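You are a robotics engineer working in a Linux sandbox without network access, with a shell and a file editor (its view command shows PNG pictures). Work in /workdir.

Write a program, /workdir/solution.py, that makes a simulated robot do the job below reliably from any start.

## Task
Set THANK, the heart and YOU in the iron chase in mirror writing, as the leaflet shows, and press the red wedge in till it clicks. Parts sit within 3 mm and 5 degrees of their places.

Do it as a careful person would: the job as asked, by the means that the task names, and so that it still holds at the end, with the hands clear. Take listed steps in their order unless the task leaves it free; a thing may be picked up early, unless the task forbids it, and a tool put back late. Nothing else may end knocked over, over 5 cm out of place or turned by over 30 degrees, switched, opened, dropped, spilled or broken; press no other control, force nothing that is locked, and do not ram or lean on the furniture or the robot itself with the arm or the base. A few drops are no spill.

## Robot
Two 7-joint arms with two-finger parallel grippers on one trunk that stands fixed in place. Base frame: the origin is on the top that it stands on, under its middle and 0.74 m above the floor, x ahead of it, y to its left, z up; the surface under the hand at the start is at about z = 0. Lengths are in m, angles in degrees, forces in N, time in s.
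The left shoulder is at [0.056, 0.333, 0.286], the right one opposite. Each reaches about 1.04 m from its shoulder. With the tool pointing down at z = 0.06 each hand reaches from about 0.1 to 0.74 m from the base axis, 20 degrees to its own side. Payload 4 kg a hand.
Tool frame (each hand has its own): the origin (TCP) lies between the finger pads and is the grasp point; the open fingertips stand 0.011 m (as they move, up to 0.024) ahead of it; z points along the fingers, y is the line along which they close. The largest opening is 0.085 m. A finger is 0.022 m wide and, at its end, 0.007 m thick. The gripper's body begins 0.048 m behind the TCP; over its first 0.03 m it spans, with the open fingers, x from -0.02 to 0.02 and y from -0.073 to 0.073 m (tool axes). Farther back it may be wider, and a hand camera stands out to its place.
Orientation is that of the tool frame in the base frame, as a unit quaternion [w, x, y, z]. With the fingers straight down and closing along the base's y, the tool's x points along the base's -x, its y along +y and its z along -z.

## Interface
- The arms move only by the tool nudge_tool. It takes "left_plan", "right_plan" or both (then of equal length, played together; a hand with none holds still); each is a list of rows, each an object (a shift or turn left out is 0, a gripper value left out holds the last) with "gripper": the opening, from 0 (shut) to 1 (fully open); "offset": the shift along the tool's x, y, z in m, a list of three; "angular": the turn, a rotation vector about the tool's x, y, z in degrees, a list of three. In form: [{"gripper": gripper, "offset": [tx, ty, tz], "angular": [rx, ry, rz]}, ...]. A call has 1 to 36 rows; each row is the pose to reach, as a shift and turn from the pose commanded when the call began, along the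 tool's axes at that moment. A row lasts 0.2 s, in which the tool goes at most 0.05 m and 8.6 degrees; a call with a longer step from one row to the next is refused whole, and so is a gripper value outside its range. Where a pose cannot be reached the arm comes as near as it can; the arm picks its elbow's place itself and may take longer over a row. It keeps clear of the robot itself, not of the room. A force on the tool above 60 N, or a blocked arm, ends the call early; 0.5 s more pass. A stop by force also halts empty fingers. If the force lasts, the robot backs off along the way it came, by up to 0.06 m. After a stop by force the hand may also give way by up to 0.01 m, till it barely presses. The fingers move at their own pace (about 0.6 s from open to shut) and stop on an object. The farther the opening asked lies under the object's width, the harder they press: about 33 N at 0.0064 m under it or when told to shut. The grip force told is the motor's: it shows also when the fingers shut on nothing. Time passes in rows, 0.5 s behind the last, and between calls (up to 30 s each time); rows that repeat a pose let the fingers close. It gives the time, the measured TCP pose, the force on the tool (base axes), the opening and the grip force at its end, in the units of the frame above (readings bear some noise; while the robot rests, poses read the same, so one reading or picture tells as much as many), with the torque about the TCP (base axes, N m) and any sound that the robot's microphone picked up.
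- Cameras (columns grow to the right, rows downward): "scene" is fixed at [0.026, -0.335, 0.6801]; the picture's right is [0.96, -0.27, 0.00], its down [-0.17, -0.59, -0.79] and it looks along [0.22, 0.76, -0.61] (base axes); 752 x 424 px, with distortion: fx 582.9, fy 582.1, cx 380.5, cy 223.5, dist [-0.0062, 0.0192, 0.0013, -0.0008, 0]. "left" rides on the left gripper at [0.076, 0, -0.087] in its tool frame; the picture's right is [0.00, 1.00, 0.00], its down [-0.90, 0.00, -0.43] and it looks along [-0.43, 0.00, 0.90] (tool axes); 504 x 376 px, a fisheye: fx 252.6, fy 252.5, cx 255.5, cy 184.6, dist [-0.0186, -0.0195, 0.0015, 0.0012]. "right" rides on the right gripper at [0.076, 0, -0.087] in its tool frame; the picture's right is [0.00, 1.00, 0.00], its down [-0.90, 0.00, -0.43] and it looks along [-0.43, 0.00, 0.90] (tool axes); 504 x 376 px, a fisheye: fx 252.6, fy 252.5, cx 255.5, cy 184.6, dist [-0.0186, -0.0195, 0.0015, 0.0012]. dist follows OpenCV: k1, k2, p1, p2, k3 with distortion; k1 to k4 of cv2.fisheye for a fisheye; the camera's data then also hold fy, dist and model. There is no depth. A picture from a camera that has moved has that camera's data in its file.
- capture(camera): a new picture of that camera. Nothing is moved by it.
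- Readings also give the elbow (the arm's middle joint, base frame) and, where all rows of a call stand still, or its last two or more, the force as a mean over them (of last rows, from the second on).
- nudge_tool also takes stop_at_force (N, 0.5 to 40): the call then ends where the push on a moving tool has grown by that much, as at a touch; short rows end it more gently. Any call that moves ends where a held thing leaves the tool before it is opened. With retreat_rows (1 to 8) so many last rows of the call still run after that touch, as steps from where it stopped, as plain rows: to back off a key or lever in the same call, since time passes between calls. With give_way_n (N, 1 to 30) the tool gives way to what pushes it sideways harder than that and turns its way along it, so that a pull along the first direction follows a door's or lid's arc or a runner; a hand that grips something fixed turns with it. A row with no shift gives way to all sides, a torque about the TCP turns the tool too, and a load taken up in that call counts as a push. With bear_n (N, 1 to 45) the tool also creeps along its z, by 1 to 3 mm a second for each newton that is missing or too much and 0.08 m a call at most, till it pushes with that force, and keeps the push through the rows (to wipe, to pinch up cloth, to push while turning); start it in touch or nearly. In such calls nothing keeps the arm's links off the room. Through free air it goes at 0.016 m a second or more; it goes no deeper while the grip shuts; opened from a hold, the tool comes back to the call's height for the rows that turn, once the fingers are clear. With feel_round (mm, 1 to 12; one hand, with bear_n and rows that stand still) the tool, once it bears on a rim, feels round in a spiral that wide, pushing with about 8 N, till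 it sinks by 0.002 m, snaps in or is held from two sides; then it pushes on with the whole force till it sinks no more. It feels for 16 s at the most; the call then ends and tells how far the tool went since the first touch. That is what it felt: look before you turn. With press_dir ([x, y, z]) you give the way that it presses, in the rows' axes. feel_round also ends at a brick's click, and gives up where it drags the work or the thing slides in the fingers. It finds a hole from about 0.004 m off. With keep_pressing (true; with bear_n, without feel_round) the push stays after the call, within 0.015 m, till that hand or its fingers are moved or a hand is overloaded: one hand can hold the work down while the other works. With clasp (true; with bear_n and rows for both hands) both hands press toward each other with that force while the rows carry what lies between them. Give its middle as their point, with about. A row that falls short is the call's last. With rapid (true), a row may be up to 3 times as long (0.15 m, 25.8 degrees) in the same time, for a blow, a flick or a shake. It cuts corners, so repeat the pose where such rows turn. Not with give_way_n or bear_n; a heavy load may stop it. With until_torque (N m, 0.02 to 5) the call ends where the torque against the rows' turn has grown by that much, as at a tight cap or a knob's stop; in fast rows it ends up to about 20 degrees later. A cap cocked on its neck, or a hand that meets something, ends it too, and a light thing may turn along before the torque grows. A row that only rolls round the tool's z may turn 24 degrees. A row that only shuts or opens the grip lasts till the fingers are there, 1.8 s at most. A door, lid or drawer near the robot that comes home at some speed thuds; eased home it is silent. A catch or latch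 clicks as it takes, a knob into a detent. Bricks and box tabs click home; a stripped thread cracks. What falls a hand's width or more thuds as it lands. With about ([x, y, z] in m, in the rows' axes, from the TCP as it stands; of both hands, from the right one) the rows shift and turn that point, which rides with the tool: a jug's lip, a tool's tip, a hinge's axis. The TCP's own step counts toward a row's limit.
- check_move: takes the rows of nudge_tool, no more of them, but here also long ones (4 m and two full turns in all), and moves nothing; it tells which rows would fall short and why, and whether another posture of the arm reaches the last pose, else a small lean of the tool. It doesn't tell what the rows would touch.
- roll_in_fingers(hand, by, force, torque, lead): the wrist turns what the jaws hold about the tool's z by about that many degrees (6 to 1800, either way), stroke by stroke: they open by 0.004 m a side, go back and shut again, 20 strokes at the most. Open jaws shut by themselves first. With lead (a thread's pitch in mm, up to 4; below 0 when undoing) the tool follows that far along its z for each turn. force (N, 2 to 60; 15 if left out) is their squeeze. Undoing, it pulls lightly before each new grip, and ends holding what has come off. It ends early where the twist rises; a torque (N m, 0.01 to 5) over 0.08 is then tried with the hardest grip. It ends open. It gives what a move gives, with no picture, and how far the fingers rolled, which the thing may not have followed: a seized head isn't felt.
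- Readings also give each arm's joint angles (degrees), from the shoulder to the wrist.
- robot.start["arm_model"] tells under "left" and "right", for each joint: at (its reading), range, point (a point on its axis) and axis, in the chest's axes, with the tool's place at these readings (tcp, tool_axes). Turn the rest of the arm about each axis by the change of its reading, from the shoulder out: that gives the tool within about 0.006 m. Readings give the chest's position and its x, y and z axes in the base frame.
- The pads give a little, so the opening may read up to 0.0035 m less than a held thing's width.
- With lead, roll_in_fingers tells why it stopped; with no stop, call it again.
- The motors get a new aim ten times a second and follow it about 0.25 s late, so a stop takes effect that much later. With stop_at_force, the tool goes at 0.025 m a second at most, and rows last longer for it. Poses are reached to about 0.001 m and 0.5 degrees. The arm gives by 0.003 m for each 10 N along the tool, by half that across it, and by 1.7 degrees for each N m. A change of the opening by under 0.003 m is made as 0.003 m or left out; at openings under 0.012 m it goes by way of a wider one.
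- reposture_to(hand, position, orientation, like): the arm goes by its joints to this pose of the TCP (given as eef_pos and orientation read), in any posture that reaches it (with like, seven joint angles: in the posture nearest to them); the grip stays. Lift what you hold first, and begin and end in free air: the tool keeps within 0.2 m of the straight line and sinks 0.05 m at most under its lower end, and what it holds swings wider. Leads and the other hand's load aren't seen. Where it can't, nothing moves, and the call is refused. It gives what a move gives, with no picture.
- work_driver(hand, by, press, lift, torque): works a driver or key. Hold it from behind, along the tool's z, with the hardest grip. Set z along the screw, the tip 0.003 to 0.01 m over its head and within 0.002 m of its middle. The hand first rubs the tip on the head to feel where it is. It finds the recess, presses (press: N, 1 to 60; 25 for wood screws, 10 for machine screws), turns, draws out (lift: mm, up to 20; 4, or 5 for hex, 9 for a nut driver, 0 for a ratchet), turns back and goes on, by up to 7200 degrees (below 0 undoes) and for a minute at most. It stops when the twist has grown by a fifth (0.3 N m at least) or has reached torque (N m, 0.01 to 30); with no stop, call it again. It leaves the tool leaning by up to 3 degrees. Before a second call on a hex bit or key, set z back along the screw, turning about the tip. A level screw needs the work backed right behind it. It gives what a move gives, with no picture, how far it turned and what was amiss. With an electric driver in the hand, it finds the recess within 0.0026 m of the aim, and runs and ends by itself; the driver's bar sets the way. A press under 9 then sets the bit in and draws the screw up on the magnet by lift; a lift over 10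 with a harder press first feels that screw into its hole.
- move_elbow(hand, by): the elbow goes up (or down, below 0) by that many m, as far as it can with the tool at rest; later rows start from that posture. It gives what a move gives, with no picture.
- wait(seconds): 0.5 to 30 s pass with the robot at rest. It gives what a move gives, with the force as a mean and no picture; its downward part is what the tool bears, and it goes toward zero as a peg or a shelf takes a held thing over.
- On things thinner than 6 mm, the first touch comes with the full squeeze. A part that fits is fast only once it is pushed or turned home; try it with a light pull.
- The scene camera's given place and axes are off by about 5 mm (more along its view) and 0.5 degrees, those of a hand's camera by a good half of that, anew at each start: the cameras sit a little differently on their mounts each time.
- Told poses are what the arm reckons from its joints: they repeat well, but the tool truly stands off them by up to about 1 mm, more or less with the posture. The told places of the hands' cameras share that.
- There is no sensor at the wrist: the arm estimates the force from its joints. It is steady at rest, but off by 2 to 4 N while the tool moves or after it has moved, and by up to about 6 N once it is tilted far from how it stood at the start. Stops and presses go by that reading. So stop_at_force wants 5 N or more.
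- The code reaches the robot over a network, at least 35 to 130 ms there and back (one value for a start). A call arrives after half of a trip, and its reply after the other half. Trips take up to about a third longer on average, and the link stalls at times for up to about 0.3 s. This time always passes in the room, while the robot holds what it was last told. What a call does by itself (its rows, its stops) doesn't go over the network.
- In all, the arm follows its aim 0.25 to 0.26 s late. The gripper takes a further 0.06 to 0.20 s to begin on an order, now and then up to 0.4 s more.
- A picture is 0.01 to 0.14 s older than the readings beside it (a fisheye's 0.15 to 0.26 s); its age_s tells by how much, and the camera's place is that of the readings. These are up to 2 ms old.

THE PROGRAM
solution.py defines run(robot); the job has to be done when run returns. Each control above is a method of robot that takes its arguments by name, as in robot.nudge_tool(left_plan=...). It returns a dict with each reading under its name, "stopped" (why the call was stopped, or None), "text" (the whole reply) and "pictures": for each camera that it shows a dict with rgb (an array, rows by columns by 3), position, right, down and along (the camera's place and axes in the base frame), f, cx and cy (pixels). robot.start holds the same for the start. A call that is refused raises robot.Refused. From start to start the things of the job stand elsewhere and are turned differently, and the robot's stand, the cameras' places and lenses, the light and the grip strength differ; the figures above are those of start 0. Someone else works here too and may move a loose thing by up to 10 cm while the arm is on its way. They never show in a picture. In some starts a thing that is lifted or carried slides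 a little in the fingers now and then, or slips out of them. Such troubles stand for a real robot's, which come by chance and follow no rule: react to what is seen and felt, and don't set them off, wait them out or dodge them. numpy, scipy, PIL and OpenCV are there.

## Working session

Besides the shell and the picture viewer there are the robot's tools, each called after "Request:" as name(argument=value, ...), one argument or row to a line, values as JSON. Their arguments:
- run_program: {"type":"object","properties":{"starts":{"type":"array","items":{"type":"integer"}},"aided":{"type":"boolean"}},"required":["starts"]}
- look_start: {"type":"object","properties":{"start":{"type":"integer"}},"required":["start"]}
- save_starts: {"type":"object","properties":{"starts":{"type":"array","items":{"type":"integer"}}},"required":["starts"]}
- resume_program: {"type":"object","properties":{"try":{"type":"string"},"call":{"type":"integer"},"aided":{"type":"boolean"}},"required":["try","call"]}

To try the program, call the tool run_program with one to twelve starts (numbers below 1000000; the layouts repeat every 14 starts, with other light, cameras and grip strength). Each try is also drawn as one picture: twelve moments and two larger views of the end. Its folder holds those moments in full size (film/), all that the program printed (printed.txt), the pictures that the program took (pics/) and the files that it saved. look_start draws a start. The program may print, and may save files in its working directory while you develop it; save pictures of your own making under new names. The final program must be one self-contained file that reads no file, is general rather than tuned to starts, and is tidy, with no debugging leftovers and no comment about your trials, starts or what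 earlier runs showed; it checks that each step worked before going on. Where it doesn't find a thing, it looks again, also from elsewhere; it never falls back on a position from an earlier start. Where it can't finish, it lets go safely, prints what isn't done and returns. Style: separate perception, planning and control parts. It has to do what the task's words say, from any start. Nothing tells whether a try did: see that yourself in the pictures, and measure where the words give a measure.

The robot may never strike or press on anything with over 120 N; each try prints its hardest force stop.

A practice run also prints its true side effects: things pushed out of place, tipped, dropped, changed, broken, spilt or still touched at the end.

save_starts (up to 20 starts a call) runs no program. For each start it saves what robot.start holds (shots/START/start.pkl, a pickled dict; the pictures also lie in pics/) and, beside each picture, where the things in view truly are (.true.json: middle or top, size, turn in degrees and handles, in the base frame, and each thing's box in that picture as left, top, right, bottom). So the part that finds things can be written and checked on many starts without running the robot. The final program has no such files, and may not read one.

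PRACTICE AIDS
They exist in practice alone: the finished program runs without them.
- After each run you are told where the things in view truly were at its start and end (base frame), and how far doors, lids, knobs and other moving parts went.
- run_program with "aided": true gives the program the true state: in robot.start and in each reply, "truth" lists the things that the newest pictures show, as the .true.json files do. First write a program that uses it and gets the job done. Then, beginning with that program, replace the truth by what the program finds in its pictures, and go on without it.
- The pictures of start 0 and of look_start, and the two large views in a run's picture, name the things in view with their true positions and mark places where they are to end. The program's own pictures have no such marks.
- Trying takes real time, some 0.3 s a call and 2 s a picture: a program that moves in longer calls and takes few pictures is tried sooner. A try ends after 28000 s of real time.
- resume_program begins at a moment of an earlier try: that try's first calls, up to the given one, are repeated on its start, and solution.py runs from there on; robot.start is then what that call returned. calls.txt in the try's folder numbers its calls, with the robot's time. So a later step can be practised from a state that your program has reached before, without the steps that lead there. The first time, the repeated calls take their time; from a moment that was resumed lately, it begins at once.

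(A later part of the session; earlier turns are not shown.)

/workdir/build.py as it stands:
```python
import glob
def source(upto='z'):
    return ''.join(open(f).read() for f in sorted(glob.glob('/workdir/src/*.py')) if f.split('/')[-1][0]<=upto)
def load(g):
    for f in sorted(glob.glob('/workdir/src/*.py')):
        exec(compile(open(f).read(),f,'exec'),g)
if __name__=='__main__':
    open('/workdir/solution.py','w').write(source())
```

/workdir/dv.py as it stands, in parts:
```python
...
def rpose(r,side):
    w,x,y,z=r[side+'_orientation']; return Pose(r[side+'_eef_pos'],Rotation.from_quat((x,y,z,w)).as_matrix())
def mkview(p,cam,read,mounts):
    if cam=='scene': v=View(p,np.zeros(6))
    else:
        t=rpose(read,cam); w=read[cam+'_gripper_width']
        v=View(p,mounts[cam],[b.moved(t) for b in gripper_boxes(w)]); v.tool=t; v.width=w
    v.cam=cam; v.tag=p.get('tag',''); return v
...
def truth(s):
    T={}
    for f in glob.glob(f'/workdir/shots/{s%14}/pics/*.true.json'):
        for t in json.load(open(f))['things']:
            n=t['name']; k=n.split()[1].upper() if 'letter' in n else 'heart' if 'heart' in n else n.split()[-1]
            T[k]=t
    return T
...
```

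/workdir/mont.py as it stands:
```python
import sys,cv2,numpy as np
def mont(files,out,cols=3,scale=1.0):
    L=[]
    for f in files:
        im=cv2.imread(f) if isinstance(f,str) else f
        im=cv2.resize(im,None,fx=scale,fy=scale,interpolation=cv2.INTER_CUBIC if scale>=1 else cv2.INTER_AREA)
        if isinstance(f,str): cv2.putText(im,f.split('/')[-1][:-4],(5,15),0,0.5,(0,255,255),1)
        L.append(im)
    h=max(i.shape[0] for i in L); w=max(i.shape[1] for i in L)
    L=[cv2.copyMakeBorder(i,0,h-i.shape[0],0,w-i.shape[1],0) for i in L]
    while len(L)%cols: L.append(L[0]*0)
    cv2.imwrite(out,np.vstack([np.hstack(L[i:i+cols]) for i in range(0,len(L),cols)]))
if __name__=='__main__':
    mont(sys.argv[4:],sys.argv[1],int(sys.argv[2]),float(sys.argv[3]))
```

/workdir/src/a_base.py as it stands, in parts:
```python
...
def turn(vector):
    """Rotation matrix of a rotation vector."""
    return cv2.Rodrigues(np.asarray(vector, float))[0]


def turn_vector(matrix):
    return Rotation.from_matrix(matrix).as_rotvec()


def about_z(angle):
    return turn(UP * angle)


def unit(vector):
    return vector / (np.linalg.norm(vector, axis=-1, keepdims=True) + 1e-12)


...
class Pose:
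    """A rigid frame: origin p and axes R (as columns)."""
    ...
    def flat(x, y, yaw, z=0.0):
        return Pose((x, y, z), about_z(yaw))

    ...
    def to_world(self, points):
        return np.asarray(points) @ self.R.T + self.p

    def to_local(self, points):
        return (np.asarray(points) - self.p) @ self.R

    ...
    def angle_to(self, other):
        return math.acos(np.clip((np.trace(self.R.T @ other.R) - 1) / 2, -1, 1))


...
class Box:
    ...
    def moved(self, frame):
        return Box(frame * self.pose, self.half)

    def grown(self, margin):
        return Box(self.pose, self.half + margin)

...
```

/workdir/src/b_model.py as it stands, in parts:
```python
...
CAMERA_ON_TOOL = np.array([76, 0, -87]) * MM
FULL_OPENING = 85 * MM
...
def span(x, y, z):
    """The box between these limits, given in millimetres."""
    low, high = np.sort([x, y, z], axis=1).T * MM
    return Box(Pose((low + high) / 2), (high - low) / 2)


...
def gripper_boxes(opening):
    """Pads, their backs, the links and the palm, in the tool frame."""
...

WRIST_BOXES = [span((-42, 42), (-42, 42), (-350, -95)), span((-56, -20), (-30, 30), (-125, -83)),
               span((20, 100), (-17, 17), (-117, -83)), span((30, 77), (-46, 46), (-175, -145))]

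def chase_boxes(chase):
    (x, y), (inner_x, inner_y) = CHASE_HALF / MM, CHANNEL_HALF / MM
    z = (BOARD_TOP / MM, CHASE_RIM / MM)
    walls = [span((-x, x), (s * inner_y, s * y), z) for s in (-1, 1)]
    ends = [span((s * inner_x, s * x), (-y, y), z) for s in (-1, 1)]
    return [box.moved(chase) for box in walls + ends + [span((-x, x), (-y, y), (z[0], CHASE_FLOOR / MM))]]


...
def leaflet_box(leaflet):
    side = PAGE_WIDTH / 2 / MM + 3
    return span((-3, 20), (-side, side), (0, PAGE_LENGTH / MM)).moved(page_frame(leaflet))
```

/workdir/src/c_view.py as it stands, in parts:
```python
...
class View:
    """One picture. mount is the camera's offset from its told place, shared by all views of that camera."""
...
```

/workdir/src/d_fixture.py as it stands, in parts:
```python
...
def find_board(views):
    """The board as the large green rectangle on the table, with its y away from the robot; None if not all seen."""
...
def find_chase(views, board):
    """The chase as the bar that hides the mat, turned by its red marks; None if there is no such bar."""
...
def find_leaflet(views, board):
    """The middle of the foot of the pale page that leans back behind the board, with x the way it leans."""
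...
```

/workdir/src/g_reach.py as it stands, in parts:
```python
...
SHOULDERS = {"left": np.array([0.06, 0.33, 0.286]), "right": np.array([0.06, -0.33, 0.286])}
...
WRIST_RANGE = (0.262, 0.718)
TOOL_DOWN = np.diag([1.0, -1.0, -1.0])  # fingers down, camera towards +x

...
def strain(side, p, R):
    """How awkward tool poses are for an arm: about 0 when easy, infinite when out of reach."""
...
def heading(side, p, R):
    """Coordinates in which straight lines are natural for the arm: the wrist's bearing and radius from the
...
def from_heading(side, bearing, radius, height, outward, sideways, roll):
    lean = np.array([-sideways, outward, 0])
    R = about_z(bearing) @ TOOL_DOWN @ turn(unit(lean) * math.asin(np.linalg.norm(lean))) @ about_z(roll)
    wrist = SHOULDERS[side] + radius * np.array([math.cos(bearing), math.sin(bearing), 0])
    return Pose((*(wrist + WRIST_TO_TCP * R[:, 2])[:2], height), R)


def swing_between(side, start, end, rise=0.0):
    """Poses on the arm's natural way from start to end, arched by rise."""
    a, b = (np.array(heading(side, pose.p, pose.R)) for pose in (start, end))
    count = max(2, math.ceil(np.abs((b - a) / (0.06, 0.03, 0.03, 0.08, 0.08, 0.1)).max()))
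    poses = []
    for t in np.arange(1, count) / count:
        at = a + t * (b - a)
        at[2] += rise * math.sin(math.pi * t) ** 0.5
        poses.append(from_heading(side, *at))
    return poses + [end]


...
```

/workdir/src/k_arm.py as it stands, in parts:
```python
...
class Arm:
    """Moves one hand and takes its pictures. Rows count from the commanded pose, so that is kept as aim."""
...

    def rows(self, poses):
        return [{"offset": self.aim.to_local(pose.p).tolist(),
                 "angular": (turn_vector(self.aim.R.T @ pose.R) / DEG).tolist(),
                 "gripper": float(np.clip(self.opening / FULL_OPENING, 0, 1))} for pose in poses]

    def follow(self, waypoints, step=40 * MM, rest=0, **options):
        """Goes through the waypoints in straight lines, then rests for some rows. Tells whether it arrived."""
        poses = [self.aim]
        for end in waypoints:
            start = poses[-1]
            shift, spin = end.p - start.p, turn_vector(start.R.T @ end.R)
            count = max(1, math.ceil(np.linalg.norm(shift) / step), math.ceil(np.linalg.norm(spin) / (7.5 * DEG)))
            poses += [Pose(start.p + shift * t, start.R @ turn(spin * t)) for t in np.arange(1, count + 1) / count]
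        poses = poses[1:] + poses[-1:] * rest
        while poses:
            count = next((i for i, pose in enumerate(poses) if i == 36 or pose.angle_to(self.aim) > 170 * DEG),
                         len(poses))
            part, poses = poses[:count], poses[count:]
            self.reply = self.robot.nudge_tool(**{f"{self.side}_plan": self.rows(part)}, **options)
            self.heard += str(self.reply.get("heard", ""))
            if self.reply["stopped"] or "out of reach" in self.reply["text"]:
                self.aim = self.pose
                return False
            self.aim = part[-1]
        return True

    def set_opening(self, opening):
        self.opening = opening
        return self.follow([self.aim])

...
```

View /workdir/v/m.png

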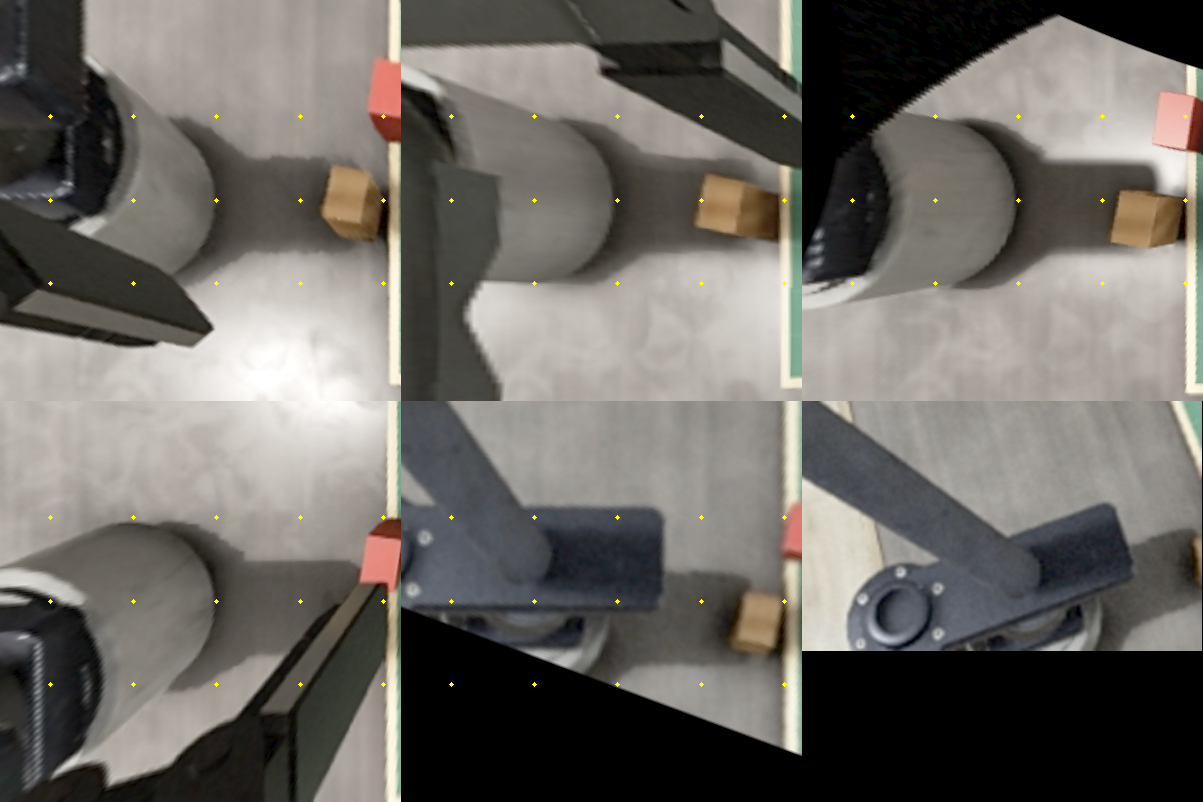

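```bash
cd /workdir && python3 - <<'E'
s=open('src/g_reach.py').read()
a=s.index('def swing_between')
s=s[:a]+'''def stacked(poses):
    return np.array([pose.p for pose in poses]), np.array([pose.R for pose in poses])


def swing_between(side, start, end, rise=0.0):
    """Poses on the arm's natural way from start to end, arched by rise and at most one row apart."""
    a, b = (np.array(heading(side, pose.p, pose.R)) for pose in (start, end))

    def way(count):
        return [from_heading(side, *(a + t * (b - a) + np.eye(6)[2] * rise * min(1, 4 * t, 4 - 4 * t)))
                for t in np.arange(count) / count] + [end]

    rough = way(12)
    rows = max(max(np.linalg.norm(p.p - q.p) / ROW_SHIFT, p.angle_to(q) / ROW_TURN) for p, q in zip(rough, rough[1:]))
    return way(math.ceil(13 * rows + 0.01))[1:]


def clearance(p, R, parts, obstacles):
    """The least gap between boxes that lie along the tool's axes and the obstacles, for stacks of tool poses."""
    centres, halves = np.array([part.pose.p for part in parts]), np.array([part.half for part in parts])
    least, own = np.full(len(p), np.inf), np.broadcast_to(np.eye(3), R.shape)
    for obstacle in obstacles:
        other, offset = obstacle.pose.R.T @ R, (obstacle.pose.p - p)[:, None] @ R
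        crossed = unit(np.cross(own[:, :, None], other[:, None])).reshape(-1, 9, 3)
        axes = np.concatenate([own, other, crossed], axis=1)
        spread = np.abs(axes @ other.transpose(0, 2, 1)) @ obstacle.half
        gaps = np.abs(axes @ offset.transpose(0, 2, 1) - axes @ centres.T) - np.abs(axes) @ halves.T
        least = np.minimum(least, (gaps - spread[..., None]).max(axis=1).min(axis=1))
    return least


def clear_ways(side, start, end, parts, obstacles):
    """Ways from start to end, lowest first, that come no nearer to anything than their ends do or than is safe."""
    wanted = min(12 * MM, clearance(*stacked([start, end]), parts, obstacles).min() - 2 * MM)
    for rise in (0, 0.03, 0.07, 0.12):
        poses = swing_between(side, start, end, rise)
        if clearance(*stacked(poses), parts, obstacles).min() > wanted:
            yield poses


def looking_at(point, bearing, slope, distance):
    """The tool pose whose camera sees point a little above the fingers, from that bearing and slope off vertical."""
    eye = point + distance * (about_z(bearing) @ (math.sin(slope), 0, math.cos(slope)))
    R = about_z(bearing) @ turn((0, slope - 15 * DEG, 0)) @ TOOL_DOWN
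    return Pose(eye - R @ CAMERA_ON_TOOL, R)


def viewpoints(point, bearing, slope, distance, obstacles, busy_side):
    """Arms and tool poses for looking at a point, those nearest to the asked bearing and slope first."""
    changes = np.array(list(itertools.product(np.arange(-180, 180, 15), (-15, 0, 15)))) * DEG
    poses = [looking_at(point, bearing + aside, slope + lower, distance) for aside, lower in changes]
    p, R = stacked(poses)
    gap = clearance(p, R, hand_boxes(FULL_OPENING), obstacles)
    misfit = np.abs(changes) @ (1.0, 2.0) + np.where(gap > 12 * MM, 0, np.inf)
    options = [(cost, side, pose) for side in SHOULDERS
               for cost, pose in zip(misfit + strain(side, p, R) + 0.8 * (side != busy_side), poses)]
    return [(side, pose) for cost, side, pose in sorted(options, key=lambda option: option[0]) if cost < np.inf]
'''
s=s.replace('''TOOL_DOWN =''','''ROW_SHIFT, ROW_TURN = 45 * MM, 8 * DEG
RESTING = {"left": (65 * DEG, 0.36, 0.27, 0, 0, 0), "right": (5 * DEG, 0.33, 0.25, 0, 0, 0)}
TOOL_DOWN =''')
open('src/g_reach.py','w').write(s)
s=open('src/b_model.py').read()
a=s.index('WRIST_BOXES'); b=s.index('def chase_boxes')
s=s[:a]+'''def hand_boxes(opening):
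    """The gripper with the wrist, the connector, the camera and its housing."""
    return gripper_boxes(opening) + [
        span((-40, 40), (-40, 40), (-350, -95)), span((-56, -20), (-30, 30), (-125, -83)),
        span((20, 100), (-17, 17), (-117, -83)), span((30, 77), (-46, 46), (-175, -145))]


TABLE = span((-1000, 1000), (-1000, 1000), (-100, 0))
ROBOT_BOXES = [span((-120, 75), (-50, 50), (0, 90)), span((-20, 20), (-20, 20), (0, 900))] + [
    span((20, 100), (y - 40, y + 40), (0, 340)) for y in (-330, 330)]


'''+s[b:]
open('src/b_model.py','w').write(s)
s=open('src/k_arm.py').read()
s=s.replace('step=40 * MM','step=ROW_SHIFT').replace('(7.5 * DEG)','ROW_TURN')
a=s.index('    def set_opening')
s=s[:a]+'''    def can_follow(self, waypoints):
        """Asks the robot whether it would get through the waypoints without meeting a limit or itself."""
        picked = np.unique(np.linspace(0, len(waypoints) - 1, 36).round().astype(int))
        reply = self.robot.check_move(**{f"{self.side}_plan": self.rows([waypoints[i] for i in picked])})
        return "every row is in reach" in reply["text"]

    def set_opening(self, opening):
        if abs(opening - self.opening) > MM:
            self.opening = opening
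            self.follow([self.aim])

    def look(self):
        picture = self.robot.capture(camera=self.side)["pictures"][self.side]
        return View(picture, self.mount, [box.moved(self.pose) for box in gripper_boxes(self.width)])
'''
open('src/k_arm.py','w').write(s)
E
cat > solution.py <<'E'
import sys,time,pickle,os; sys.path.insert(0,'/workdir')
from dv import *
def run(robot):
    s=int(os.getcwd().split('start')[-1]); T=truth(s)
    arms={k:Arm(robot,k) for k in SHOULDERS}; m={k:a.mount for k,a in arms.items()}
    shots=[dict(p,cam=c,tag='start',read={k:v for k,v in robot.start.items() if k not in('pictures','text','truth')}) for c,p in robot.start['pictures'].items()]
    S=[mkview(p,p['cam'],p['read'],m) for p in shots]
    board=find_board(S); chase=find_chase(S,board); leaf=find_leaflet(S,board)
    obs=[TABLE,leaflet_box(leaf).grown(0.005),Box(board,(0.35,0.16,0.04))]+ROBOT_BOXES
    busy=['right']; fails=[0]
    def travel(arm,pose):
        for way in clear_ways(arm.side,arm.aim,pose,hand_boxes(arm.opening),obs):
            if arm.can_follow(way):
                ok=arm.follow(way,rest=3)
                if not ok: print('fell short',arm.reply['stopped'])
                return ok
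        fails[0]+=1
        return False
    def visit(point,bearing,slope,dist,tag):
        for side,pose in viewpoints(point,bearing,slope,dist,obs,busy[0])[:8]:
            if side!=busy[0]:
                travel(arms[busy[0]],from_heading(busy[0],*RESTING[busy[0]])); busy[0]=side
            arm=arms[side]
            if travel(arm,pose):
                r=robot.capture(camera=side); p=dict(r['pictures'][side]); p.update(cam=side,tag=tag,read={k:v for k,v in arm.reply.items() if k not in('pictures','text','truth')}); shots.append(p); return
        print('no view',tag)
    travel(arms['left'],from_heading('left',*RESTING['left']))
    def station(i):
        visit(board.to_world((0.3-0.075*i,(-0.1,0.06)[i%2],0.02)),board.yaw+math.pi+(0,-100,70,-30)[i%4]*DEG,15*DEG,0.21,f'S{i}')
    bad=[(k,np.array(t['centre'])) for k,t in T.items() if (len(k)==1 or k in('heart','wedge')) and t['tilt']]
    def inspect(k,c):
        for b in (-70,30,130): visit(c,b*DEG,40*DEG,0.16,f'{k}{b}')
    for i in range(6): station(i)
    for k,c in bad:
        if c[1]<0.42: inspect(k,c)
    for i in range(6,9): station(i)
    for k,c in bad:
        if c[1]>=0.42: inspect(k,c)
    print('fails',fails,''.join(p['cam'][0] for p in shots))
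    pickle.dump(shots,open('shots.pkl','wb'))
E
```

```text
(no output)
```

Request:
run_program(
  starts=[14,15,16,17,18,19,21],
)

```text
start 14: the program ran to its end; ended at 82 s after 54 calls; force stops 0; side effects: none; picture: runs/009_start14/film.png
truly, at the start (base frame, m): letter t block middle [0.258, -0.004, 0.021], turned 74.0 degrees; letter h block middle [0.144, 0.192, 0.017], turned 111.0 degrees; letter a block middle [0.2, 0.304, 0.021], turned 112.0 degrees; letter n block middle [0.178, 0.461, 0.021], turned -108.0 degrees; letter k block middle [0.391, 0.551, 0.021], turned 169.0 degrees; heart block middle [0.338, 0.459, 0.021], turned 90.0 degrees; letter y block middle [0.272, 0.605, 0.021], turned 177.0 degrees; letter o block middle [0.17, 0.596, 0.021], turned -140.0 degrees; letter u block middle [0.23, 0.119, 0.021], turned 14.0 degrees; locking wedge middle [0.142, 0.136, 0.015], turned 114.0 degrees; letter s block middle [0.326, 0.115, 0.021], turned -87.0 degrees; letter e block middle [0.261, 0.555, 0.021], turned -2.0 degrees; crystal middle [0.754, 0.631, 0.18], turned -126.0 degrees; pebble middle [0.722, 0.781, 0.199], turned -150.0 degrees; wood type leaflet middle [0.5, 0.3, 0.133], turned -90.0 degrees; crystal middle [0.756, 0.556, 0.17], turned -65.0 degrees
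truly, at the end (base frame, m): letter t block middle [0.258, -0.004, 0.021], turned 74.0 degrees; letter h block middle [0.144, 0.192, 0.017], turned 111.0 degrees; letter a block middle [0.2, 0.304, 0.021], turned 112.0 degrees; letter n block middle [0.178, 0.461, 0.021], turned -108.0 degrees; letter k block middle [0.391, 0.551, 0.021], turned 169.0 degrees; heart block middle [0.338, 0.459, 0.021], turned 90.0 degrees; letter y block middle [0.272, 0.605, 0.021], turned 177.0 degrees; letter o block middle [0.17, 0.596, 0.021], turned -140.0 degrees; letter u block middle [0.23, 0.119, 0.021], turned 14.0 degrees; locking wedge middle [0.142, 0.136, 0.015], turned 114.0 degrees; letter e block middle [0.261, 0.555, 0.021], turned -2.0 degrees; yellow rainbow t-shirt middle [0.294, -0.249, 0.033], its own corners (two of the hem, then the upper outer ends) [[0.228, -0.252, 0.002], [0.284, -0.254, 0.001], [0.322, -0.347, 0.001], [0.236, -0.171, 0.006]], the middle of its top edge [0.377, -0.255, 0.002], 20% lying open; iron chase middle [0.256, 0.3, 0.017], turned -90.0 degrees; wood type project board middle [0.276, 0.3, 0.005], turned -90.0 degrees; wood type leaflet middle [0.5, 0.3, 0.133], turned -90.0 degrees
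fails [2] srlrrrrrlllrrrrlll

start 15: the program ran to its end; ended at 87 s after 66 calls; force stops 0; side effects: none; picture: runs/009_start15/film.png
truly, at the start (base frame, m): letter t block middle [0.233, -0.053, 0.021], turned -177.0 degrees; letter h block middle [0.216, 0.032, 0.021], turned -9.0 degrees; letter a block middle [0.136, -0.009, 0.012], turned 122.0 degrees; letter n block middle [0.129, 0.335, 0.011], turned -51.0 degrees; letter k block middle [0.254, 0.346, 0.021], turned -91.0 degrees; heart block middle [0.333, 0.284, 0.021], turned 132.0 degrees; letter y block middle [0.133, 0.281, 0.014], turned -100.0 degrees; letter o block middle [0.137, 0.178, 0.012], turned -4.0 degrees; letter u block middle [0.201, 0.15, 0.021], turned 71.0 degrees; locking wedge middle [0.162, 0.042, 0.019], turned -9.0 degrees; wood type leaflet middle [0.5, 0.2, 0.133], turned -90.0 degrees; crystal middle [0.754, 0.531, 0.18], turned -126.0 degrees; letter s block middle [0.326, 0.015, 0.021], turned -87.0 degrees; crystal middle [0.756, 0.456, 0.17], turned -65.0 degrees; pebble middle [0.722, 0.681, 0.199], turned -150.0 degrees; pebble middle [0.722, 0.68, 0.182], turned 140.0 degrees
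truly, at the end (base frame, m): letter t block middle [0.233, -0.053, 0.021], turned -177.0 degrees; letter h block middle [0.216, 0.032, 0.021], turned -9.0 degrees; letter a block middle [0.136, -0.009, 0.012], turned 122.0 degrees; letter n block middle [0.129, 0.335, 0.011], turned -51.0 degrees; letter k block middle [0.254, 0.346, 0.021], turned -91.0 degrees; heart block middle [0.333, 0.284, 0.021], turned 132.0 degrees; letter y block middle [0.133, 0.281, 0.014], turned -100.0 degrees; letter o block middle [0.137, 0.178, 0.012], turned -4.0 degrees; letter u block middle [0.201, 0.15, 0.021], turned 71.0 degrees; locking wedge middle [0.162, 0.042, 0.019], turned -9.0 degrees; letter e block middle [0.261, 0.455, 0.021], turned -2.0 degrees; yellow rainbow t-shirt middle [0.294, -0.349, 0.033], its own corners (two of the hem, then the upper outer ends) [[0.228, -0.352, 0.002], [0.284, -0.354, 0.001], [0.322, -0.447, 0.001], [0.236, -0.271, 0.006]], the middle of its top edge [0.377, -0.355, 0.002], 20% lying open; iron chase middle [0.256, 0.2, 0.017], turned -90.0 degrees; wood type project board middle [0.276, 0.2, 0.005], turned -90.0 degrees; letter s block middle [0.326, 0.015, 0.021], turned -87.0 degrees; wood type leaflet middle [0.5, 0.2, 0.133], turned -90.0 degrees
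fails [2] srlrrrrrrrrrllllllrrl

start 16: the program ran to its end; ended at 58 s after 40 calls; force stops 0; side effects: none; picture: runs/009_start16/film.png
truly, at the start (base frame, m): letter t block middle [0.245, 0.01, 0.021], turned 158.0 degrees; letter h block middle [0.273, 0.08, 0.021], turned 77.0 degrees; letter a block middle [0.314, 0.3, 0.021], turned -137.0 degrees; letter n block middle [0.209, 0.539, 0.021], turned 10.0 degrees; letter k block middle [0.166, 0.571, 0.021], turned -96.0 degrees; heart block middle [0.329, 0.372, 0.021], turned -153.0 degrees; letter y block middle [0.199, 0.255, 0.021], turned 81.0 degrees; letter o block middle [0.135, 0.474, 0.01], turned -158.0 degrees; letter u block middle [0.31, 0.002, 0.021], turned 135.0 degrees; locking wedge middle [0.196, 0.193, 0.019], turned -143.0 degrees; letter s block middle [0.326, 0.115, 0.021], turned -87.0 degrees; letter e block middle [0.261, 0.555, 0.021], turned -2.0 degrees; crystal middle [0.754, 0.631, 0.18], turned -126.0 degrees; crystal middle [0.756, 0.556, 0.17], turned -65.0 degrees; wood type leaflet middle [0.5, 0.3, 0.133], turned -90.0 degrees; pebble middle [0.722, 0.781, 0.199], turned -150.0 degrees
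truly, at the end (base frame, m): letter t block middle [0.245, 0.01, 0.021], turned 158.0 degrees; letter h block middle [0.273, 0.08, 0.021], turned 77.0 degrees; letter a block middle [0.314, 0.3, 0.021], turned -137.0 degrees; letter n block middle [0.209, 0.539, 0.021], turned 10.0 degrees; letter k block middle [0.166, 0.571, 0.021], turned -96.0 degrees; heart block middle [0.329, 0.372, 0.021], turned -153.0 degrees; letter y block middle [0.199, 0.255, 0.021], turned 81.0 degrees; letter o block middle [0.135, 0.474, 0.01], turned -158.0 degrees; letter u block middle [0.31, 0.002, 0.021], turned 135.0 degrees; locking wedge middle [0.196, 0.193, 0.019], turned -143.0 degrees; letter e block middle [0.261, 0.555, 0.021], turned -2.0 degrees; iron chase middle [0.256, 0.3, 0.017], turned -90.0 degrees; wood type project board middle [0.276, 0.3, 0.005], turned -90.0 degrees; yellow rainbow t-shirt middle [0.294, -0.249, 0.033], its own corners (two of the hem, then the upper outer ends) [[0.228, -0.252, 0.002], [0.284, -0.254, 0.001], [0.322, -0.347, 0.001], [0.236, -0.171, 0.006]], the middle of its top edge [0.377, -0.255, 0.002], 20% lying open; wood type leaflet middle [0.5, 0.3, 0.133], turned -90.0 degrees; letter s block middle [0.326, 0.115, 0.021], turned -87.0 degrees
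fails [0] srlrrrrrlllllll

start 17: the program ran to its end; ended at 67 s after 45 calls; force stops 0; side effects: none; picture: runs/009_start17/film.png
truly, at the start (base frame, m): letter t block middle [0.217, 0.077, 0.021], turned -33.0 degrees; letter h block middle [0.127, 0.147, 0.014], turned -106.0 degrees; letter a block middle [0.264, 0.089, 0.021], turned -134.0 degrees; letter n block middle [0.284, 0.483, 0.021], turned -132.0 degrees; letter k block middle [0.382, 0.59, 0.021], turned 65.0 degrees; heart block middle [0.342, 0.388, 0.021], turned 89.0 degrees; letter y block middle [0.309, 0.339, 0.021], turned -2.0 degrees; letter o block middle [0.222, 0.585, 0.021], turned 3.0 degrees; letter u block middle [0.391, 0.018, 0.021], turned 142.0 degrees; locking wedge middle [0.19, 0.256, 0.019], turned 22.0 degrees; letter s block middle [0.326, 0.115, 0.021], turned -87.0 degrees; letter e block middle [0.261, 0.555, 0.021], turned -2.0 degrees; wood type leaflet middle [0.504, 0.294, 0.133], turned -90.0 degrees; crystal middle [0.756, 0.556, 0.17], turned -65.0 degrees; yellow rainbow t-shirt middle [0.294, -0.249, 0.033], its own corners (two of the hem, then the upper outer ends) [[0.228, -0.252, 0.002], [0.284, -0.254, 0.001], [0.322, -0.347, 0.001], [0.236, -0.171, 0.006]], the middle of its top edge [0.377, -0.255, 0.002], 20% lying open; crystal middle [0.754, 0.631, 0.18], turned -126.0 degrees
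truly, at the end (base frame, m): letter t block middle [0.217, 0.077, 0.021], turned -33.0 degrees; letter h block middle [0.127, 0.147, 0.014], turned -106.0 degrees; letter a block middle [0.264, 0.089, 0.021], turned -134.0 degrees; letter n block middle [0.284, 0.483, 0.021], turned -132.0 degrees; letter k block middle [0.382, 0.59, 0.021], turned 65.0 degrees; heart block middle [0.342, 0.388, 0.021], turned 89.0 degrees; letter y block middle [0.309, 0.339, 0.021], turned -2.0 degrees; letter o block middle [0.222, 0.585, 0.021], turned 3.0 degrees; letter u block middle [0.391, 0.018, 0.021], turned 142.0 degrees; locking wedge middle [0.19, 0.256, 0.019], turned 22.0 degrees; letter e block middle [0.261, 0.555, 0.021], turned -2.0 degrees; yellow rainbow t-shirt middle [0.294, -0.249, 0.033], its own corners (two of the hem, then the upper outer ends) [[0.228, -0.252, 0.002], [0.284, -0.254, 0.001], [0.322, -0.347, 0.001], [0.236, -0.171, 0.006]], the middle of its top edge [0.377, -0.255, 0.002], 20% lying open; iron chase middle [0.256, 0.3, 0.017], turned -90.0 degrees; wood type project board middle [0.276, 0.3, 0.005], turned -90.0 degrees; wood type leaflet middle [0.504, 0.294, 0.133], turned -90.0 degrees
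fails [2] srlrrrrrlllrlll

start 18: the program ran to its end; ended at 70 s after 120 calls; force stops 0; side effects: none; picture: runs/009_start18/film.png
truly, at the start (base frame, m): letter t block middle [0.219, 0.056, 0.021], turned -63.0 degrees; letter h block middle [0.262, -0.042, 0.011], turned 90.0 degrees; letter a block middle [0.313, 0.19, 0.021], turned -61.0 degrees; letter n block middle [0.145, 0.571, 0.017], turned -131.0 degrees; letter k block middle [0.299, 0.597, 0.021], turned -1.0 degrees; heart block middle [0.324, 0.421, 0.021], turned 174.0 degrees; letter y block middle [0.173, 0.282, 0.021], turned -63.0 degrees; letter o block middle [0.179, 0.521, 0.021], turned 101.0 degrees; letter u block middle [0.348, -0.005, 0.021], turned 149.0 degrees; locking wedge middle [0.261, 0.14, 0.019], turned -83.0 degrees; letter s block middle [0.326, 0.115, 0.021], turned -87.0 degrees; wood type leaflet middle [0.5, 0.3, 0.133], turned -90.0 degrees; letter e block middle [0.261, 0.555, 0.021], turned -2.0 degrees; yellow rainbow t-shirt middle [0.294, -0.249, 0.033], its own corners (two of the hem, then the upper outer ends) [[0.228, -0.252, 0.002], [0.284, -0.254, 0.001], [0.322, -0.347, 0.001], [0.236, -0.171, 0.006]], the middle of its top edge [0.377, -0.255, 0.002], 20% lying open; iron chase middle [0.256, 0.3, 0.017], turned -90.0 degrees; wood type project board middle [0.276, 0.3, 0.005], turned -90.0 degrees
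truly, at the end (base frame, m): letter t block middle [0.219, 0.056, 0.021], turned -63.0 degrees; letter h block middle [0.262, -0.042, 0.011], turned 90.0 degrees; letter a block middle [0.313, 0.19, 0.021], turned -61.0 degrees; letter n block middle [0.145, 0.571, 0.017], turned -131.0 degrees; letter k block middle [0.299, 0.597, 0.021], turned -1.0 degrees; heart block middle [0.324, 0.421, 0.021], turned 174.0 degrees; letter y block middle [0.173, 0.282, 0.021], turned -63.0 degrees; letter o block middle [0.179, 0.521, 0.021], turned 101.0 degrees; letter u block middle [0.348, -0.005, 0.021], turned 149.0 degrees; locking wedge middle [0.261, 0.14, 0.019], turned -83.0 degrees; letter e block middle [0.261, 0.555, 0.021], turned -2.0 degrees; yellow rainbow t-shirt middle [0.294, -0.249, 0.033], its own corners (two of the hem, then the upper outer ends) [[0.228, -0.252, 0.002], [0.284, -0.254, 0.001], [0.322, -0.347, 0.001], [0.236, -0.171, 0.006]], the middle of its top edge [0.377, -0.255, 0.002], 20% lying open; iron chase middle [0.256, 0.3, 0.017], turned -90.0 degrees; wood type project board middle [0.276, 0.3, 0.005], turned -90.0 degrees; wood type leaflet middle [0.5, 0.3, 0.133], turned -90.0 degrees
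no view S6
no view S7
no view S8
fails [27] srlrrrrrlllllll

start 19: the program ran to its end; ended at 72 s after 50 calls; force stops 0; side effects: none; picture: runs/009_start19/film.png
truly, at the start (base frame, m): letter t block middle [0.117, 0.052, 0.012], turned -13.0 degrees; letter h block middle [0.278, 0.071, 0.021], turned 47.0 degrees; letter a block middle [0.368, 0.016, 0.021], turned 15.0 degrees; letter n block middle [0.273, 0.46, 0.021], turned 34.0 degrees; letter k block middle [0.198, 0.595, 0.021], turned 150.0 degrees; heart block middle [0.326, 0.485, 0.021], turned -87.0 degrees; letter y block middle [0.163, 0.323, 0.021], turned 164.0 degrees; letter o block middle [0.171, 0.478, 0.021], turned 24.0 degrees; letter u block middle [0.13, 0.197, 0.01], turned 102.0 degrees; locking wedge middle [0.171, 0.239, 0.019], turned -109.0 degrees; crystal middle [0.756, 0.556, 0.17], turned -65.0 degrees; crystal middle [0.753, 0.631, 0.18], turned -126.0 degrees; letter s block middle [0.326, 0.115, 0.021], turned -87.0 degrees; crystal middle [0.757, 0.442, 0.167], turned -157.0 degrees; wood type leaflet middle [0.5, 0.3, 0.133], turned -90.0 degrees; pebble middle [0.722, 0.781, 0.199], turned -150.0 degrees
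truly, at the end (base frame, m): letter t block middle [0.117, 0.052, 0.012], turned -13.0 degrees; letter h block middle [0.278, 0.071, 0.021], turned 47.0 degrees; letter a block middle [0.368, 0.016, 0.021], turned 15.0 degrees; letter n block middle [0.273, 0.46, 0.021], turned 34.0 degrees; letter k block middle [0.198, 0.595, 0.021], turned 150.0 degrees; heart block middle [0.326, 0.485, 0.021], turned -87.0 degrees; letter y block middle [0.163, 0.323, 0.021], turned 164.0 degrees; letter o block middle [0.171, 0.478, 0.021], turned 24.0 degrees; letter u block middle [0.13, 0.197, 0.01], turned 102.0 degrees; locking wedge middle [0.171, 0.239, 0.019], turned -109.0 degrees; letter e block middle [0.261, 0.555, 0.021], turned -2.0 degrees; yellow rainbow t-shirt middle [0.294, -0.249, 0.033], its own corners (two of the hem, then the upper outer ends) [[0.228, -0.252, 0.002], [0.284, -0.254, 0.001], [0.322, -0.347, 0.001], [0.237, -0.171, 0.006]], the middle of its top edge [0.377, -0.255, 0.002], 20% lying open; iron chase middle [0.256, 0.3, 0.017], turned -90.0 degrees; wood type project board middle [0.276, 0.3, 0.005], turned -90.0 degrees; wood type leaflet middle [0.5, 0.3, 0.133], turned -90.0 degrees
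fails [2] srlrrrrrlllrlll

start 21: the program ran to its end; ended at 110 s after 82 calls; force stops 0; side effects: none; picture: runs/009_start21/film.png
truly, at the start (base frame, m): letter t block middle [0.242, -0.056, 0.021], turned 24.0 degrees; letter h block middle [0.141, 0.173, 0.016], turned 105.0 degrees; letter a block middle [0.129, 0.058, 0.014], turned -81.0 degrees; letter n block middle [0.211, 0.535, 0.011], turned 120.0 degrees; letter k block middle [0.143, 0.232, 0.012], turned -11.0 degrees; heart block middle [0.334, 0.248, 0.021], turned -132.0 degrees; letter y block middle [0.134, 0.298, 0.011], turned -118.0 degrees; letter o block middle [0.201, 0.389, 0.021], turned 136.0 degrees; letter u block middle [0.241, 0.022, 0.021], turned -71.0 degrees; locking wedge middle [0.131, 0.097, 0.009], turned 11.0 degrees; letter s block middle [0.326, 0.015, 0.021], turned -87.0 degrees; wood type leaflet middle [0.5, 0.2, 0.133], turned -90.0 degrees; iron chase middle [0.256, 0.2, 0.017], turned -90.0 degrees; wood type project board middle [0.276, 0.2, 0.005], turned -90.0 degrees; letter e block middle [0.261, 0.455, 0.021], turned -2.0 degrees; pebble middle [0.722, 0.681, 0.199], turned -150.0 degrees
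truly, at the end (base frame, m): letter t block middle [0.242, -0.056, 0.021], turned 24.0 degrees; letter h block middle [0.141, 0.173, 0.016], turned 105.0 degrees; letter a block middle [0.129, 0.058, 0.014], turned -81.0 degrees; letter n block middle [0.211, 0.535, 0.011], turned 120.0 degrees; letter k block middle [0.143, 0.232, 0.012], turned -11.0 degrees; heart block middle [0.334, 0.248, 0.021], turned -132.0 degrees; letter y block middle [0.134, 0.298, 0.011], turned -118.0 degrees; letter o block middle [0.201, 0.389, 0.021], turned 136.0 degrees; letter u block middle [0.241, 0.022, 0.021], turned -71.0 degrees; locking wedge middle [0.131, 0.097, 0.009], turned 11.0 degrees; letter e block middle [0.261, 0.455, 0.021], turned -2.0 degrees; yellow rainbow t-shirt middle [0.294, -0.349, 0.033], its own corners (two of the hem, then the upper outer ends) [[0.228, -0.352, 0.002], [0.284, -0.354, 0.001], [0.322, -0.447, 0.001], [0.236, -0.271, 0.006]], the middle of its top edge [0.377, -0.355, 0.002], 20% lying open; iron chase middle [0.256, 0.2, 0.017], turned -90.0 degrees; wood type project board middle [0.276, 0.2, 0.005], turned -90.0 degrees; letter s block middle [0.326, 0.015, 0.021], turned -87.0 degrees; wood type leaflet middle [0.5, 0.2, 0.133], turned -90.0 degrees
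no view S6
fails [16] srlrrrrrrrrrrrrlllllrlllll
```

```bash
cd /workdir && head -c 1500 runs/009_start18/calls.txt; python3 - <<'E'
from dv import *
for s in (18,21):
  S=pickle.load(open(f'runs/009_start{s}/shots.pkl','rb'))
  for p in S:
    if p['cam']!='scene':
        c=p['cam']; t=rpose(p['read'],c); print(p['tag'],c,t.p,np.array(p['read'][c+'_joint angles']),np.round(np.array(heading(c,t.p,t.R))[[0,5]]/DEG),p['read'][c+'_elbow'][2])
E
```

```text
1 1.2 s check_move
2 5.5 s nudge_tool
3 5.6 s check_move
4 9.3 s nudge_tool
5 9.4 s capture
6 9.4 s check_move
7 13.4 s nudge_tool
8 13.4 s capture
9 13.5 s check_move
10 19.4 s nudge_tool
11 19.5 s capture
12 19.5 s check_move
13 23.5 s nudge_tool
14 23.5 s capture
15 23.6 s check_move
16 23.6 s check_move
17 23.7 s check_move
18 23.7 s check_move
19 23.8 s check_move
20 25.9 s nudge_tool
21 25.9 s capture
22 26.0 s check_move
23 30.9 s nudge_tool
24 31.0 s check_move
25 34.3 s nudge_tool
26 34.4 s capture
27 34.4 s check_move
28 38.4 s nudge_tool
29 38.4 s capture
30 38.5 s check_move
31 42.4 s nudge_tool
32 42.5 s capture
33 42.5 s check_move
34 47.7 s nudge_tool
35 50.6 s nudge_tool
36 50.6 s capture
37 50.7 s check_move
38 50.7 s check_move
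39 50.8 s check_move
40 50.8 s check_move
41 50.9 s check_move
42 50.9 s check_move
43 51.0 s check_move
44 51.0 s check_move
45 51.1 s check_move
46 51.1 s check_move
47 51.4 s check_move
48 51.4 s check_move
49 51.5 s check_move
50 51.5 s check_move
51 52.9 s nudge_tool
52 52.9 s check_move
53 53.0 s check_move
54 53.0 s check_move
55 53.0 s check_move
56 53.1 s check_move
57 53.1 s check_move
58 53.2 s check_move
59 53.2 s check_move
60 53.3 s check_move
61 53.3 s check_move
62 53.4 s check_move
63 54.7 s nudge_tool
64 54.8 s check_move
65 54.8 s check_move
66 54.8 s check_move
67 54.9 s check_move
68 54.9 s check_move
69 55.0 s check_move
70 55.0 s check_move
71 55.1 s check_move
72 55.1 s check_move
73 55.2 s check_move
74 55.2 sstart right [0.38 0.01 0.28] [ 46.9  22.8  -0.3  83.2   0.1  74.  132.9] [  47. -133.] 0.674
start left [0.38 0.5  0.34] [  -9.5    7.6   21.7   92.9   -2.8   80.1 -148.4] [  28. -152.] 0.7031
S0 right [ 0.17 -0.03  0.14] [ 79.3  17.1  12.5 123.7  -5.5  39.9  27. ] [ 70. -21.] 0.6881
S1 right [0.31 0.07 0.14] [ 81.7  36.5  37.8  96.2 -26.   56.5 -44.5] [58. 68.] 0.622
S2 right [0.19 0.14 0.14] [68.1 34.4 -8.9 92.9  6.3 53.2 80.6] [ 74. -86.] 0.6329
S3 right [0.32 0.2  0.14] [ 72.   47.1  17.6  68.1 -14.1  66.9   5.9] [64.  3.] 0.5711
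S4 right [0.17 0.24 0.13] [ 81.3  37.7   7.1  90.4 -12.5  38.   22.6] [ 77. -13.] 0.618
S5 left [0.31 0.37 0.14] [-14.    9.9  -4.6 134.5   1.2  35.4  18.6] [10. 20.] 0.7
H-70 left [ 0.26 -0.04  0.09] [ 52.4  49.5 -19.8  82.2  15.9  76.5  -6.4] [-63.   6.] 0.5609
H30 left [ 0.26 -0.04  0.09] [ 36.9  37.8 -11.1 106.5 -24.8  45.1 -57. ] [-45. -75.] 0.619
H130 left [ 0.27 -0.04  0.09] [ 55.9  32.7 -26.8 124.9  75.9  36.1  54.8] [-76. 124.] 0.641
N-70 left [0.14 0.57 0.09] [-27.2  24.5  20.5 137.5  30.5  31.1  43.8] [43. 68.] 0.668
N30 left [0.14 0.57 0.09] [-40.3  31.4  23.2 121.8   1.9  50.3  31.1] [57. 27.] 0.644
N130 left [0.15 0.57 0.09] [-61.6  32.5  38.2 126.5 -38.5  57.8  -1. ] [ 89. -40.] 0.639
start right [0.37 0.06 0.27] [ 51.9  27.8   1.   77.3  -0.5  74.8 129.1] [  51. -129.] 0.658
start left [0.39 0.58 0.35] [ -22.5   14.3   20.5   82.8   -5.    83.8 -137. ] [  38. -142.] 0.693
S0 right [ 0.17 -0.12  0.14] [ 71.7   7.4  10.8 137.8  -2.2  35.   30.8] [ 62. -28.] 0.7029
S1 right [ 0.31 -0.02  0.14] [ 76.8  27.2  35.7 111.5 -21.1  47.9 -39.8] [51. 61.] 0.658
S2 right [0.19 0.04 0.14] [ 62.5  25.1 -11.1 110.5   6.9  45.   82.4] [ 71. -89.] 0.6671
S3 right [0.32 0.11 0.14] [ 69.8  36.9  17.1  88.8 -12.2  56.2  11.1] [59. -1.] 0.621
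S4 right [0.17 0.18 0.14] [83.3 37.9  9.4 85.7 -6.8 57.1 17.6] [ 78. -12.] 0.6171
S5 right [0.31 0.28 0.14] [ 78.3  58.5  31.6  47.  -27.   80.1 -65.4] [68. 78.] 0.5029
H-70 right [0.14 0.18 0.09] [ 83.7  36.6  22.  109.7 -62.2  38.9 -71.3] [ 69. 124.] 0.6221
H30 right [0.14 0.17 0.09] [ 77.1  52.7  12.2  70.6 -25.2  79.4 -28.6] [71. 41.] 0.54
H130 right [0.16 0.16 0.09] [82.6 43.2 -1.1 86.   9.5 58.1 40.8] [ 83. -46.] 0.5921
A-70 right [0.13 0.06 0.09] [ 72.7  32.5  16.4 118.3 -50.5  45.9 -42.4] [61. 86.] 0.6401
A30 right [0.13 0.06 0.09] [ 75.6  41.1  11.5  97.3 -23.8  65.4 -21.3] [68. 39.] 0.6021
A130 right [0.13 0.06 0.09] [ 91.8  38.9  -3.5 101.7  24.7  58.7  33.4] [ 94. -51.] 0.6129
Y-70 left [0.14 0.28 0.09] [ 25.9  38.3 -27.6 135.8  21.5  53.1 -19.4] [-47.   8.] 0.618
Y30 left [0.15 0.3  0.08] [-16.7  35.9 -15.7 136.8   0.   47.4 -14.2] [  5. -10.] 0.6279
Y130 left [0.15 0.3  0.08] [-13.7  36.1 -16.5 136.1   1.5  48.2 -14.5] [ 1. -9.] 0.6271
wedge-70 left [0.13 0.1  0.08] [ 46.7  37.7 -35.4 119.   19.6  56.2 -25.5] [-72.  -2.] 0.6209
wedge30 left [0.13 0.1  0.09] [ 22.7  29.6 -29.9 135.5 -16.9  30.3 -50.1] [-46. -61.] 0.653
wedge130 right [0.13 0.1  0.08] [90.3 45.1 -1.5 88.7 17.8 67.2 28.6] [ 91. -39.] 0.5831
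S7 left [0.32 0.41 0.14] [-22.6  11.6  -6.7 132.    2.1  36.5 -45.9] [ 17. -44.] 0.6979
S8 left [0.17 0.51 0.14] [-58.5  13.7  10.4 131.6 -10.2  49.4 -13.5] [ 67. -23.] 0.6941
N-70 left [0.21 0.54 0.09] [-32.1  25.7  -7.3 136.4  44.6  38.2  24.8] [26. 66.] 0.6649
N30 left [0.21 0.53 0.09] [-47.2  32.   -1.7 119.1   9.3  53.4   8.3] [46. 16.] 0.6429
N130 left [0.21 0.53 0.09] [-68.8  27.4  11.4 131.3 -35.9  44.6 -19.3] [ 77. -53.] 0.659
```

```bash
cd /workdir && cp solution.py collect.py && tail -22 runs/009_start18/calls.txt | tr '\n' ';' && cat > solution.py <<'E'
import sys,time,pickle,os; sys.path.insert(0,'/workdir')
from dv import *
def run(robot):
    arms={k:Arm(robot,k) for k in SHOULDERS}
    board=Pose.flat(0.276,0.3,-math.pi/2); leaf=Pose.flat(0.4035,0.3,0)
    obs=[TABLE,leaflet_box(leaf).grown(0.005),Box(board,(0.35,0.16,0.04))]+ROBOT_BOXES
    for i in (6,7,8):
      for side,pose in viewpoints(board.to_world((0.3-0.075*i,(-0.1,0.06)[i%2],0.02)),board.yaw+math.pi+(0,-100,70,-30)[i%4]*DEG,15*DEG,0.21,obs,'left')[:2]:
        arm=arms[side]
        for way in clear_ways(side,arm.aim,pose,hand_boxes(arm.opening),obs):
            r=robot.check_move(**{side+'_plan':arm.rows([way[i] for i in np.unique(np.linspace(0,len(way)-1,36).round().astype(int))])})
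            print(i,side,len(way),pose.p,np.array(heading(side,pose.p,pose.R)),r['text'][:260]); break
E
```

```text
99 56.4 s check_move;100 56.5 s check_move;101 56.5 s check_move;102 56.6 s check_move;103 56.6 s check_move;104 56.7 s check_move;105 56.7 s check_move;106 56.8 s check_move;107 56.8 s check_move;108 56.9 s check_move;109 56.9 s check_move;110 57.0 s check_move;111 57.0 s check_move;112 62.2 s nudge_tool;113 63.5 s nudge_tool;114 63.6 s capture;115 63.6 s check_move;116 66.3 s nudge_tool;117 66.4 s capture;118 66.5 s check_move;119 70.4 s nudge_tool;120 70.4 s capture;
```

Request:
resume_program(
  try="009_start18",
  call=36,
)

```text
start 18: the program ran to its end; ended at 51 s after 6 calls; force stops 0; side effects: none; picture: runs/010_start18/film.png
truly, at the start (base frame, m): letter t block middle [0.219, 0.056, 0.021], turned -63.0 degrees; letter h block middle [0.262, -0.042, 0.011], turned 90.0 degrees; letter a block middle [0.313, 0.19, 0.021], turned -61.0 degrees; letter n block middle [0.145, 0.571, 0.017], turned -131.0 degrees; letter k block middle [0.299, 0.597, 0.021], turned -1.0 degrees; heart block middle [0.324, 0.421, 0.021], turned 174.0 degrees; letter y block middle [0.173, 0.282, 0.021], turned -63.0 degrees; letter o block middle [0.179, 0.521, 0.021], turned 101.0 degrees; letter u block middle [0.348, -0.005, 0.021], turned 149.0 degrees; locking wedge middle [0.261, 0.14, 0.019], turned -83.0 degrees; letter s block middle [0.326, 0.115, 0.021], turned -87.0 degrees; wood type leaflet middle [0.5, 0.3, 0.133], turned -90.0 degrees; letter e block middle [0.261, 0.555, 0.021], turned -2.0 degrees; yellow rainbow t-shirt middle [0.294, -0.249, 0.033], its own corners (two of the hem, then the upper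 outer ends) [[0.228, -0.252, 0.002], [0.284, -0.254, 0.001], [0.322, -0.347, 0.001], [0.236, -0.171, 0.006]], the middle of its top edge [0.377, -0.255, 0.002], 20% lying open; iron chase middle [0.256, 0.3, 0.017], turned -90.0 degrees; wood type project board middle [0.276, 0.3, 0.005], turned -90.0 degrees
truly, at the end (base frame, m): letter t block middle [0.219, 0.056, 0.021], turned -63.0 degrees; letter h block middle [0.262, -0.042, 0.011], turned 90.0 degrees; letter a block middle [0.313, 0.19, 0.021], turned -61.0 degrees; letter n block middle [0.145, 0.571, 0.017], turned -131.0 degrees; letter k block middle [0.299, 0.597, 0.021], turned -1.0 degrees; heart block middle [0.324, 0.421, 0.021], turned 174.0 degrees; letter y block middle [0.173, 0.282, 0.021], turned -63.0 degrees; letter o block middle [0.179, 0.521, 0.021], turned 101.0 degrees; letter u block middle [0.348, -0.005, 0.021], turned 149.0 degrees; locking wedge middle [0.261, 0.14, 0.019], turned -83.0 degrees; letter s block middle [0.326, 0.115, 0.021], turned -87.0 degrees; yellow rainbow t-shirt middle [0.294, -0.249, 0.033], its own corners (two of the hem, then the upper outer ends) [[0.228, -0.252, 0.002], [0.284, -0.254, 0.001], [0.322, -0.347, 0.001], [0.236, -0.171, 0.006]], the middle of its top edge [0.377, -0.255, 0.002], 20% lying open; iron chase middle [0.256, 0.3, 0.017], turned -90.0 degrees; wood type project board middle [0.276, 0.3, 0.005], turned -90.0 degrees; wood type leaflet middle [0.5, 0.3, 0.133], turned -90.0 degrees
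6 left 43 [0.17 0.46 0.14] [ 1.2   0.22  0.14 -0.18  0.19 -0.81] left hand would fall short: row 21, 22, 23, 24, 25, 26, 27, 28, 29, 30, 31, 32, 33, 34, 35, 36 (row 21: joint 4 at its end (1 is at the shoulder); short by 0.012 m and 280.0 degrees; another posture of the arm reaches the last pose)
6 left 41 [0.17 0.46 0.14] [ 1.12  0.23  0.14 -0.21  0.15 -0.63] left hand would fall short: row 22, 23, 24, 25, 26, 27, 28, 29, 30, 31, 32, 33, 34, 35, 36 (row 22: joint 4 at its end (1 is at the shoulder); short by 0.011 m and 282.0 degrees; another posture of the arm reaches the last pose)
7 left 36 [0.33 0.51 0.14] [ 0.59  0.32  0.14  0.    0.   -0.46] left hand would fall short: row 26, 27, 28, 29, 30, 31, 32, 33, 34, 35, 36 (row 26: joint 6, 7 at its end (1 is at the shoulder); short by 0.006 m and 123.0 degrees; another posture of the arm reaches the last pose)
7 left 34 [0.32 0.51 0.14] [ 0.6   0.32  0.14  0.    0.   -0.18] left hand would fall short: row 26, 27, 28, 29, 30, 31, 32, 33, 34 (row 26: joint 6, 7 at its end (1 is at the shoulder); short by 0.007 m and 128.0 degrees; another posture of the arm reaches the last pose)
8 left 40 [0.18 0.58 0.14] [ 1.13  0.27  0.14  0.    0.   -0.44] left hand would fall short: row 23, 24, 25, 26, 27, 28, 29, 30, 31, 32, 33, 34, 35, 36 (row 23: joint 6, 7 at its end (1 is at the shoulder); short by 0.015 m and 133.0 degrees; another posture of the arm reaches the last pose)
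8 left 38 [0.17 0.58 0.14] [ 1.15  0.27  0.14  0.    0.   -0.16] left hand would fall short: row 25, 26, 27, 28, 29, 30, 31, 32, 33, 34, 35, 36 (row 25: joint 6, 7 at its end (1 is at the shoulder); short by 0.008 m and 139.0 degrees; another posture of the arm reaches the last pose)
```

```bash
cd /workdir && python3 - <<'E'
s=open('src/k_arm.py').read()
a=s.index('    def rows'); b=s.index('    def follow')
s=s[:a]+'''    def rows(self, poses):
        rows, spin = [], np.zeros(3)
        for pose in poses:
            short = turn_vector(self.aim.R.T @ pose.R)
            spin = min(short, short - 2 * math.pi * unit(short), key=lambda way: np.linalg.norm(way - spin))
            rows.append({"offset": self.aim.to_local(pose.p).tolist(), "angular": (spin / DEG).tolist(),
                         "gripper": float(np.clip(self.opening / FULL_OPENING, 0, 1))})
        return rows

'''+s[b:]
open('src/k_arm.py','w').write(s)
E
cp collect.py solution.py
```

```text
(no output)
```

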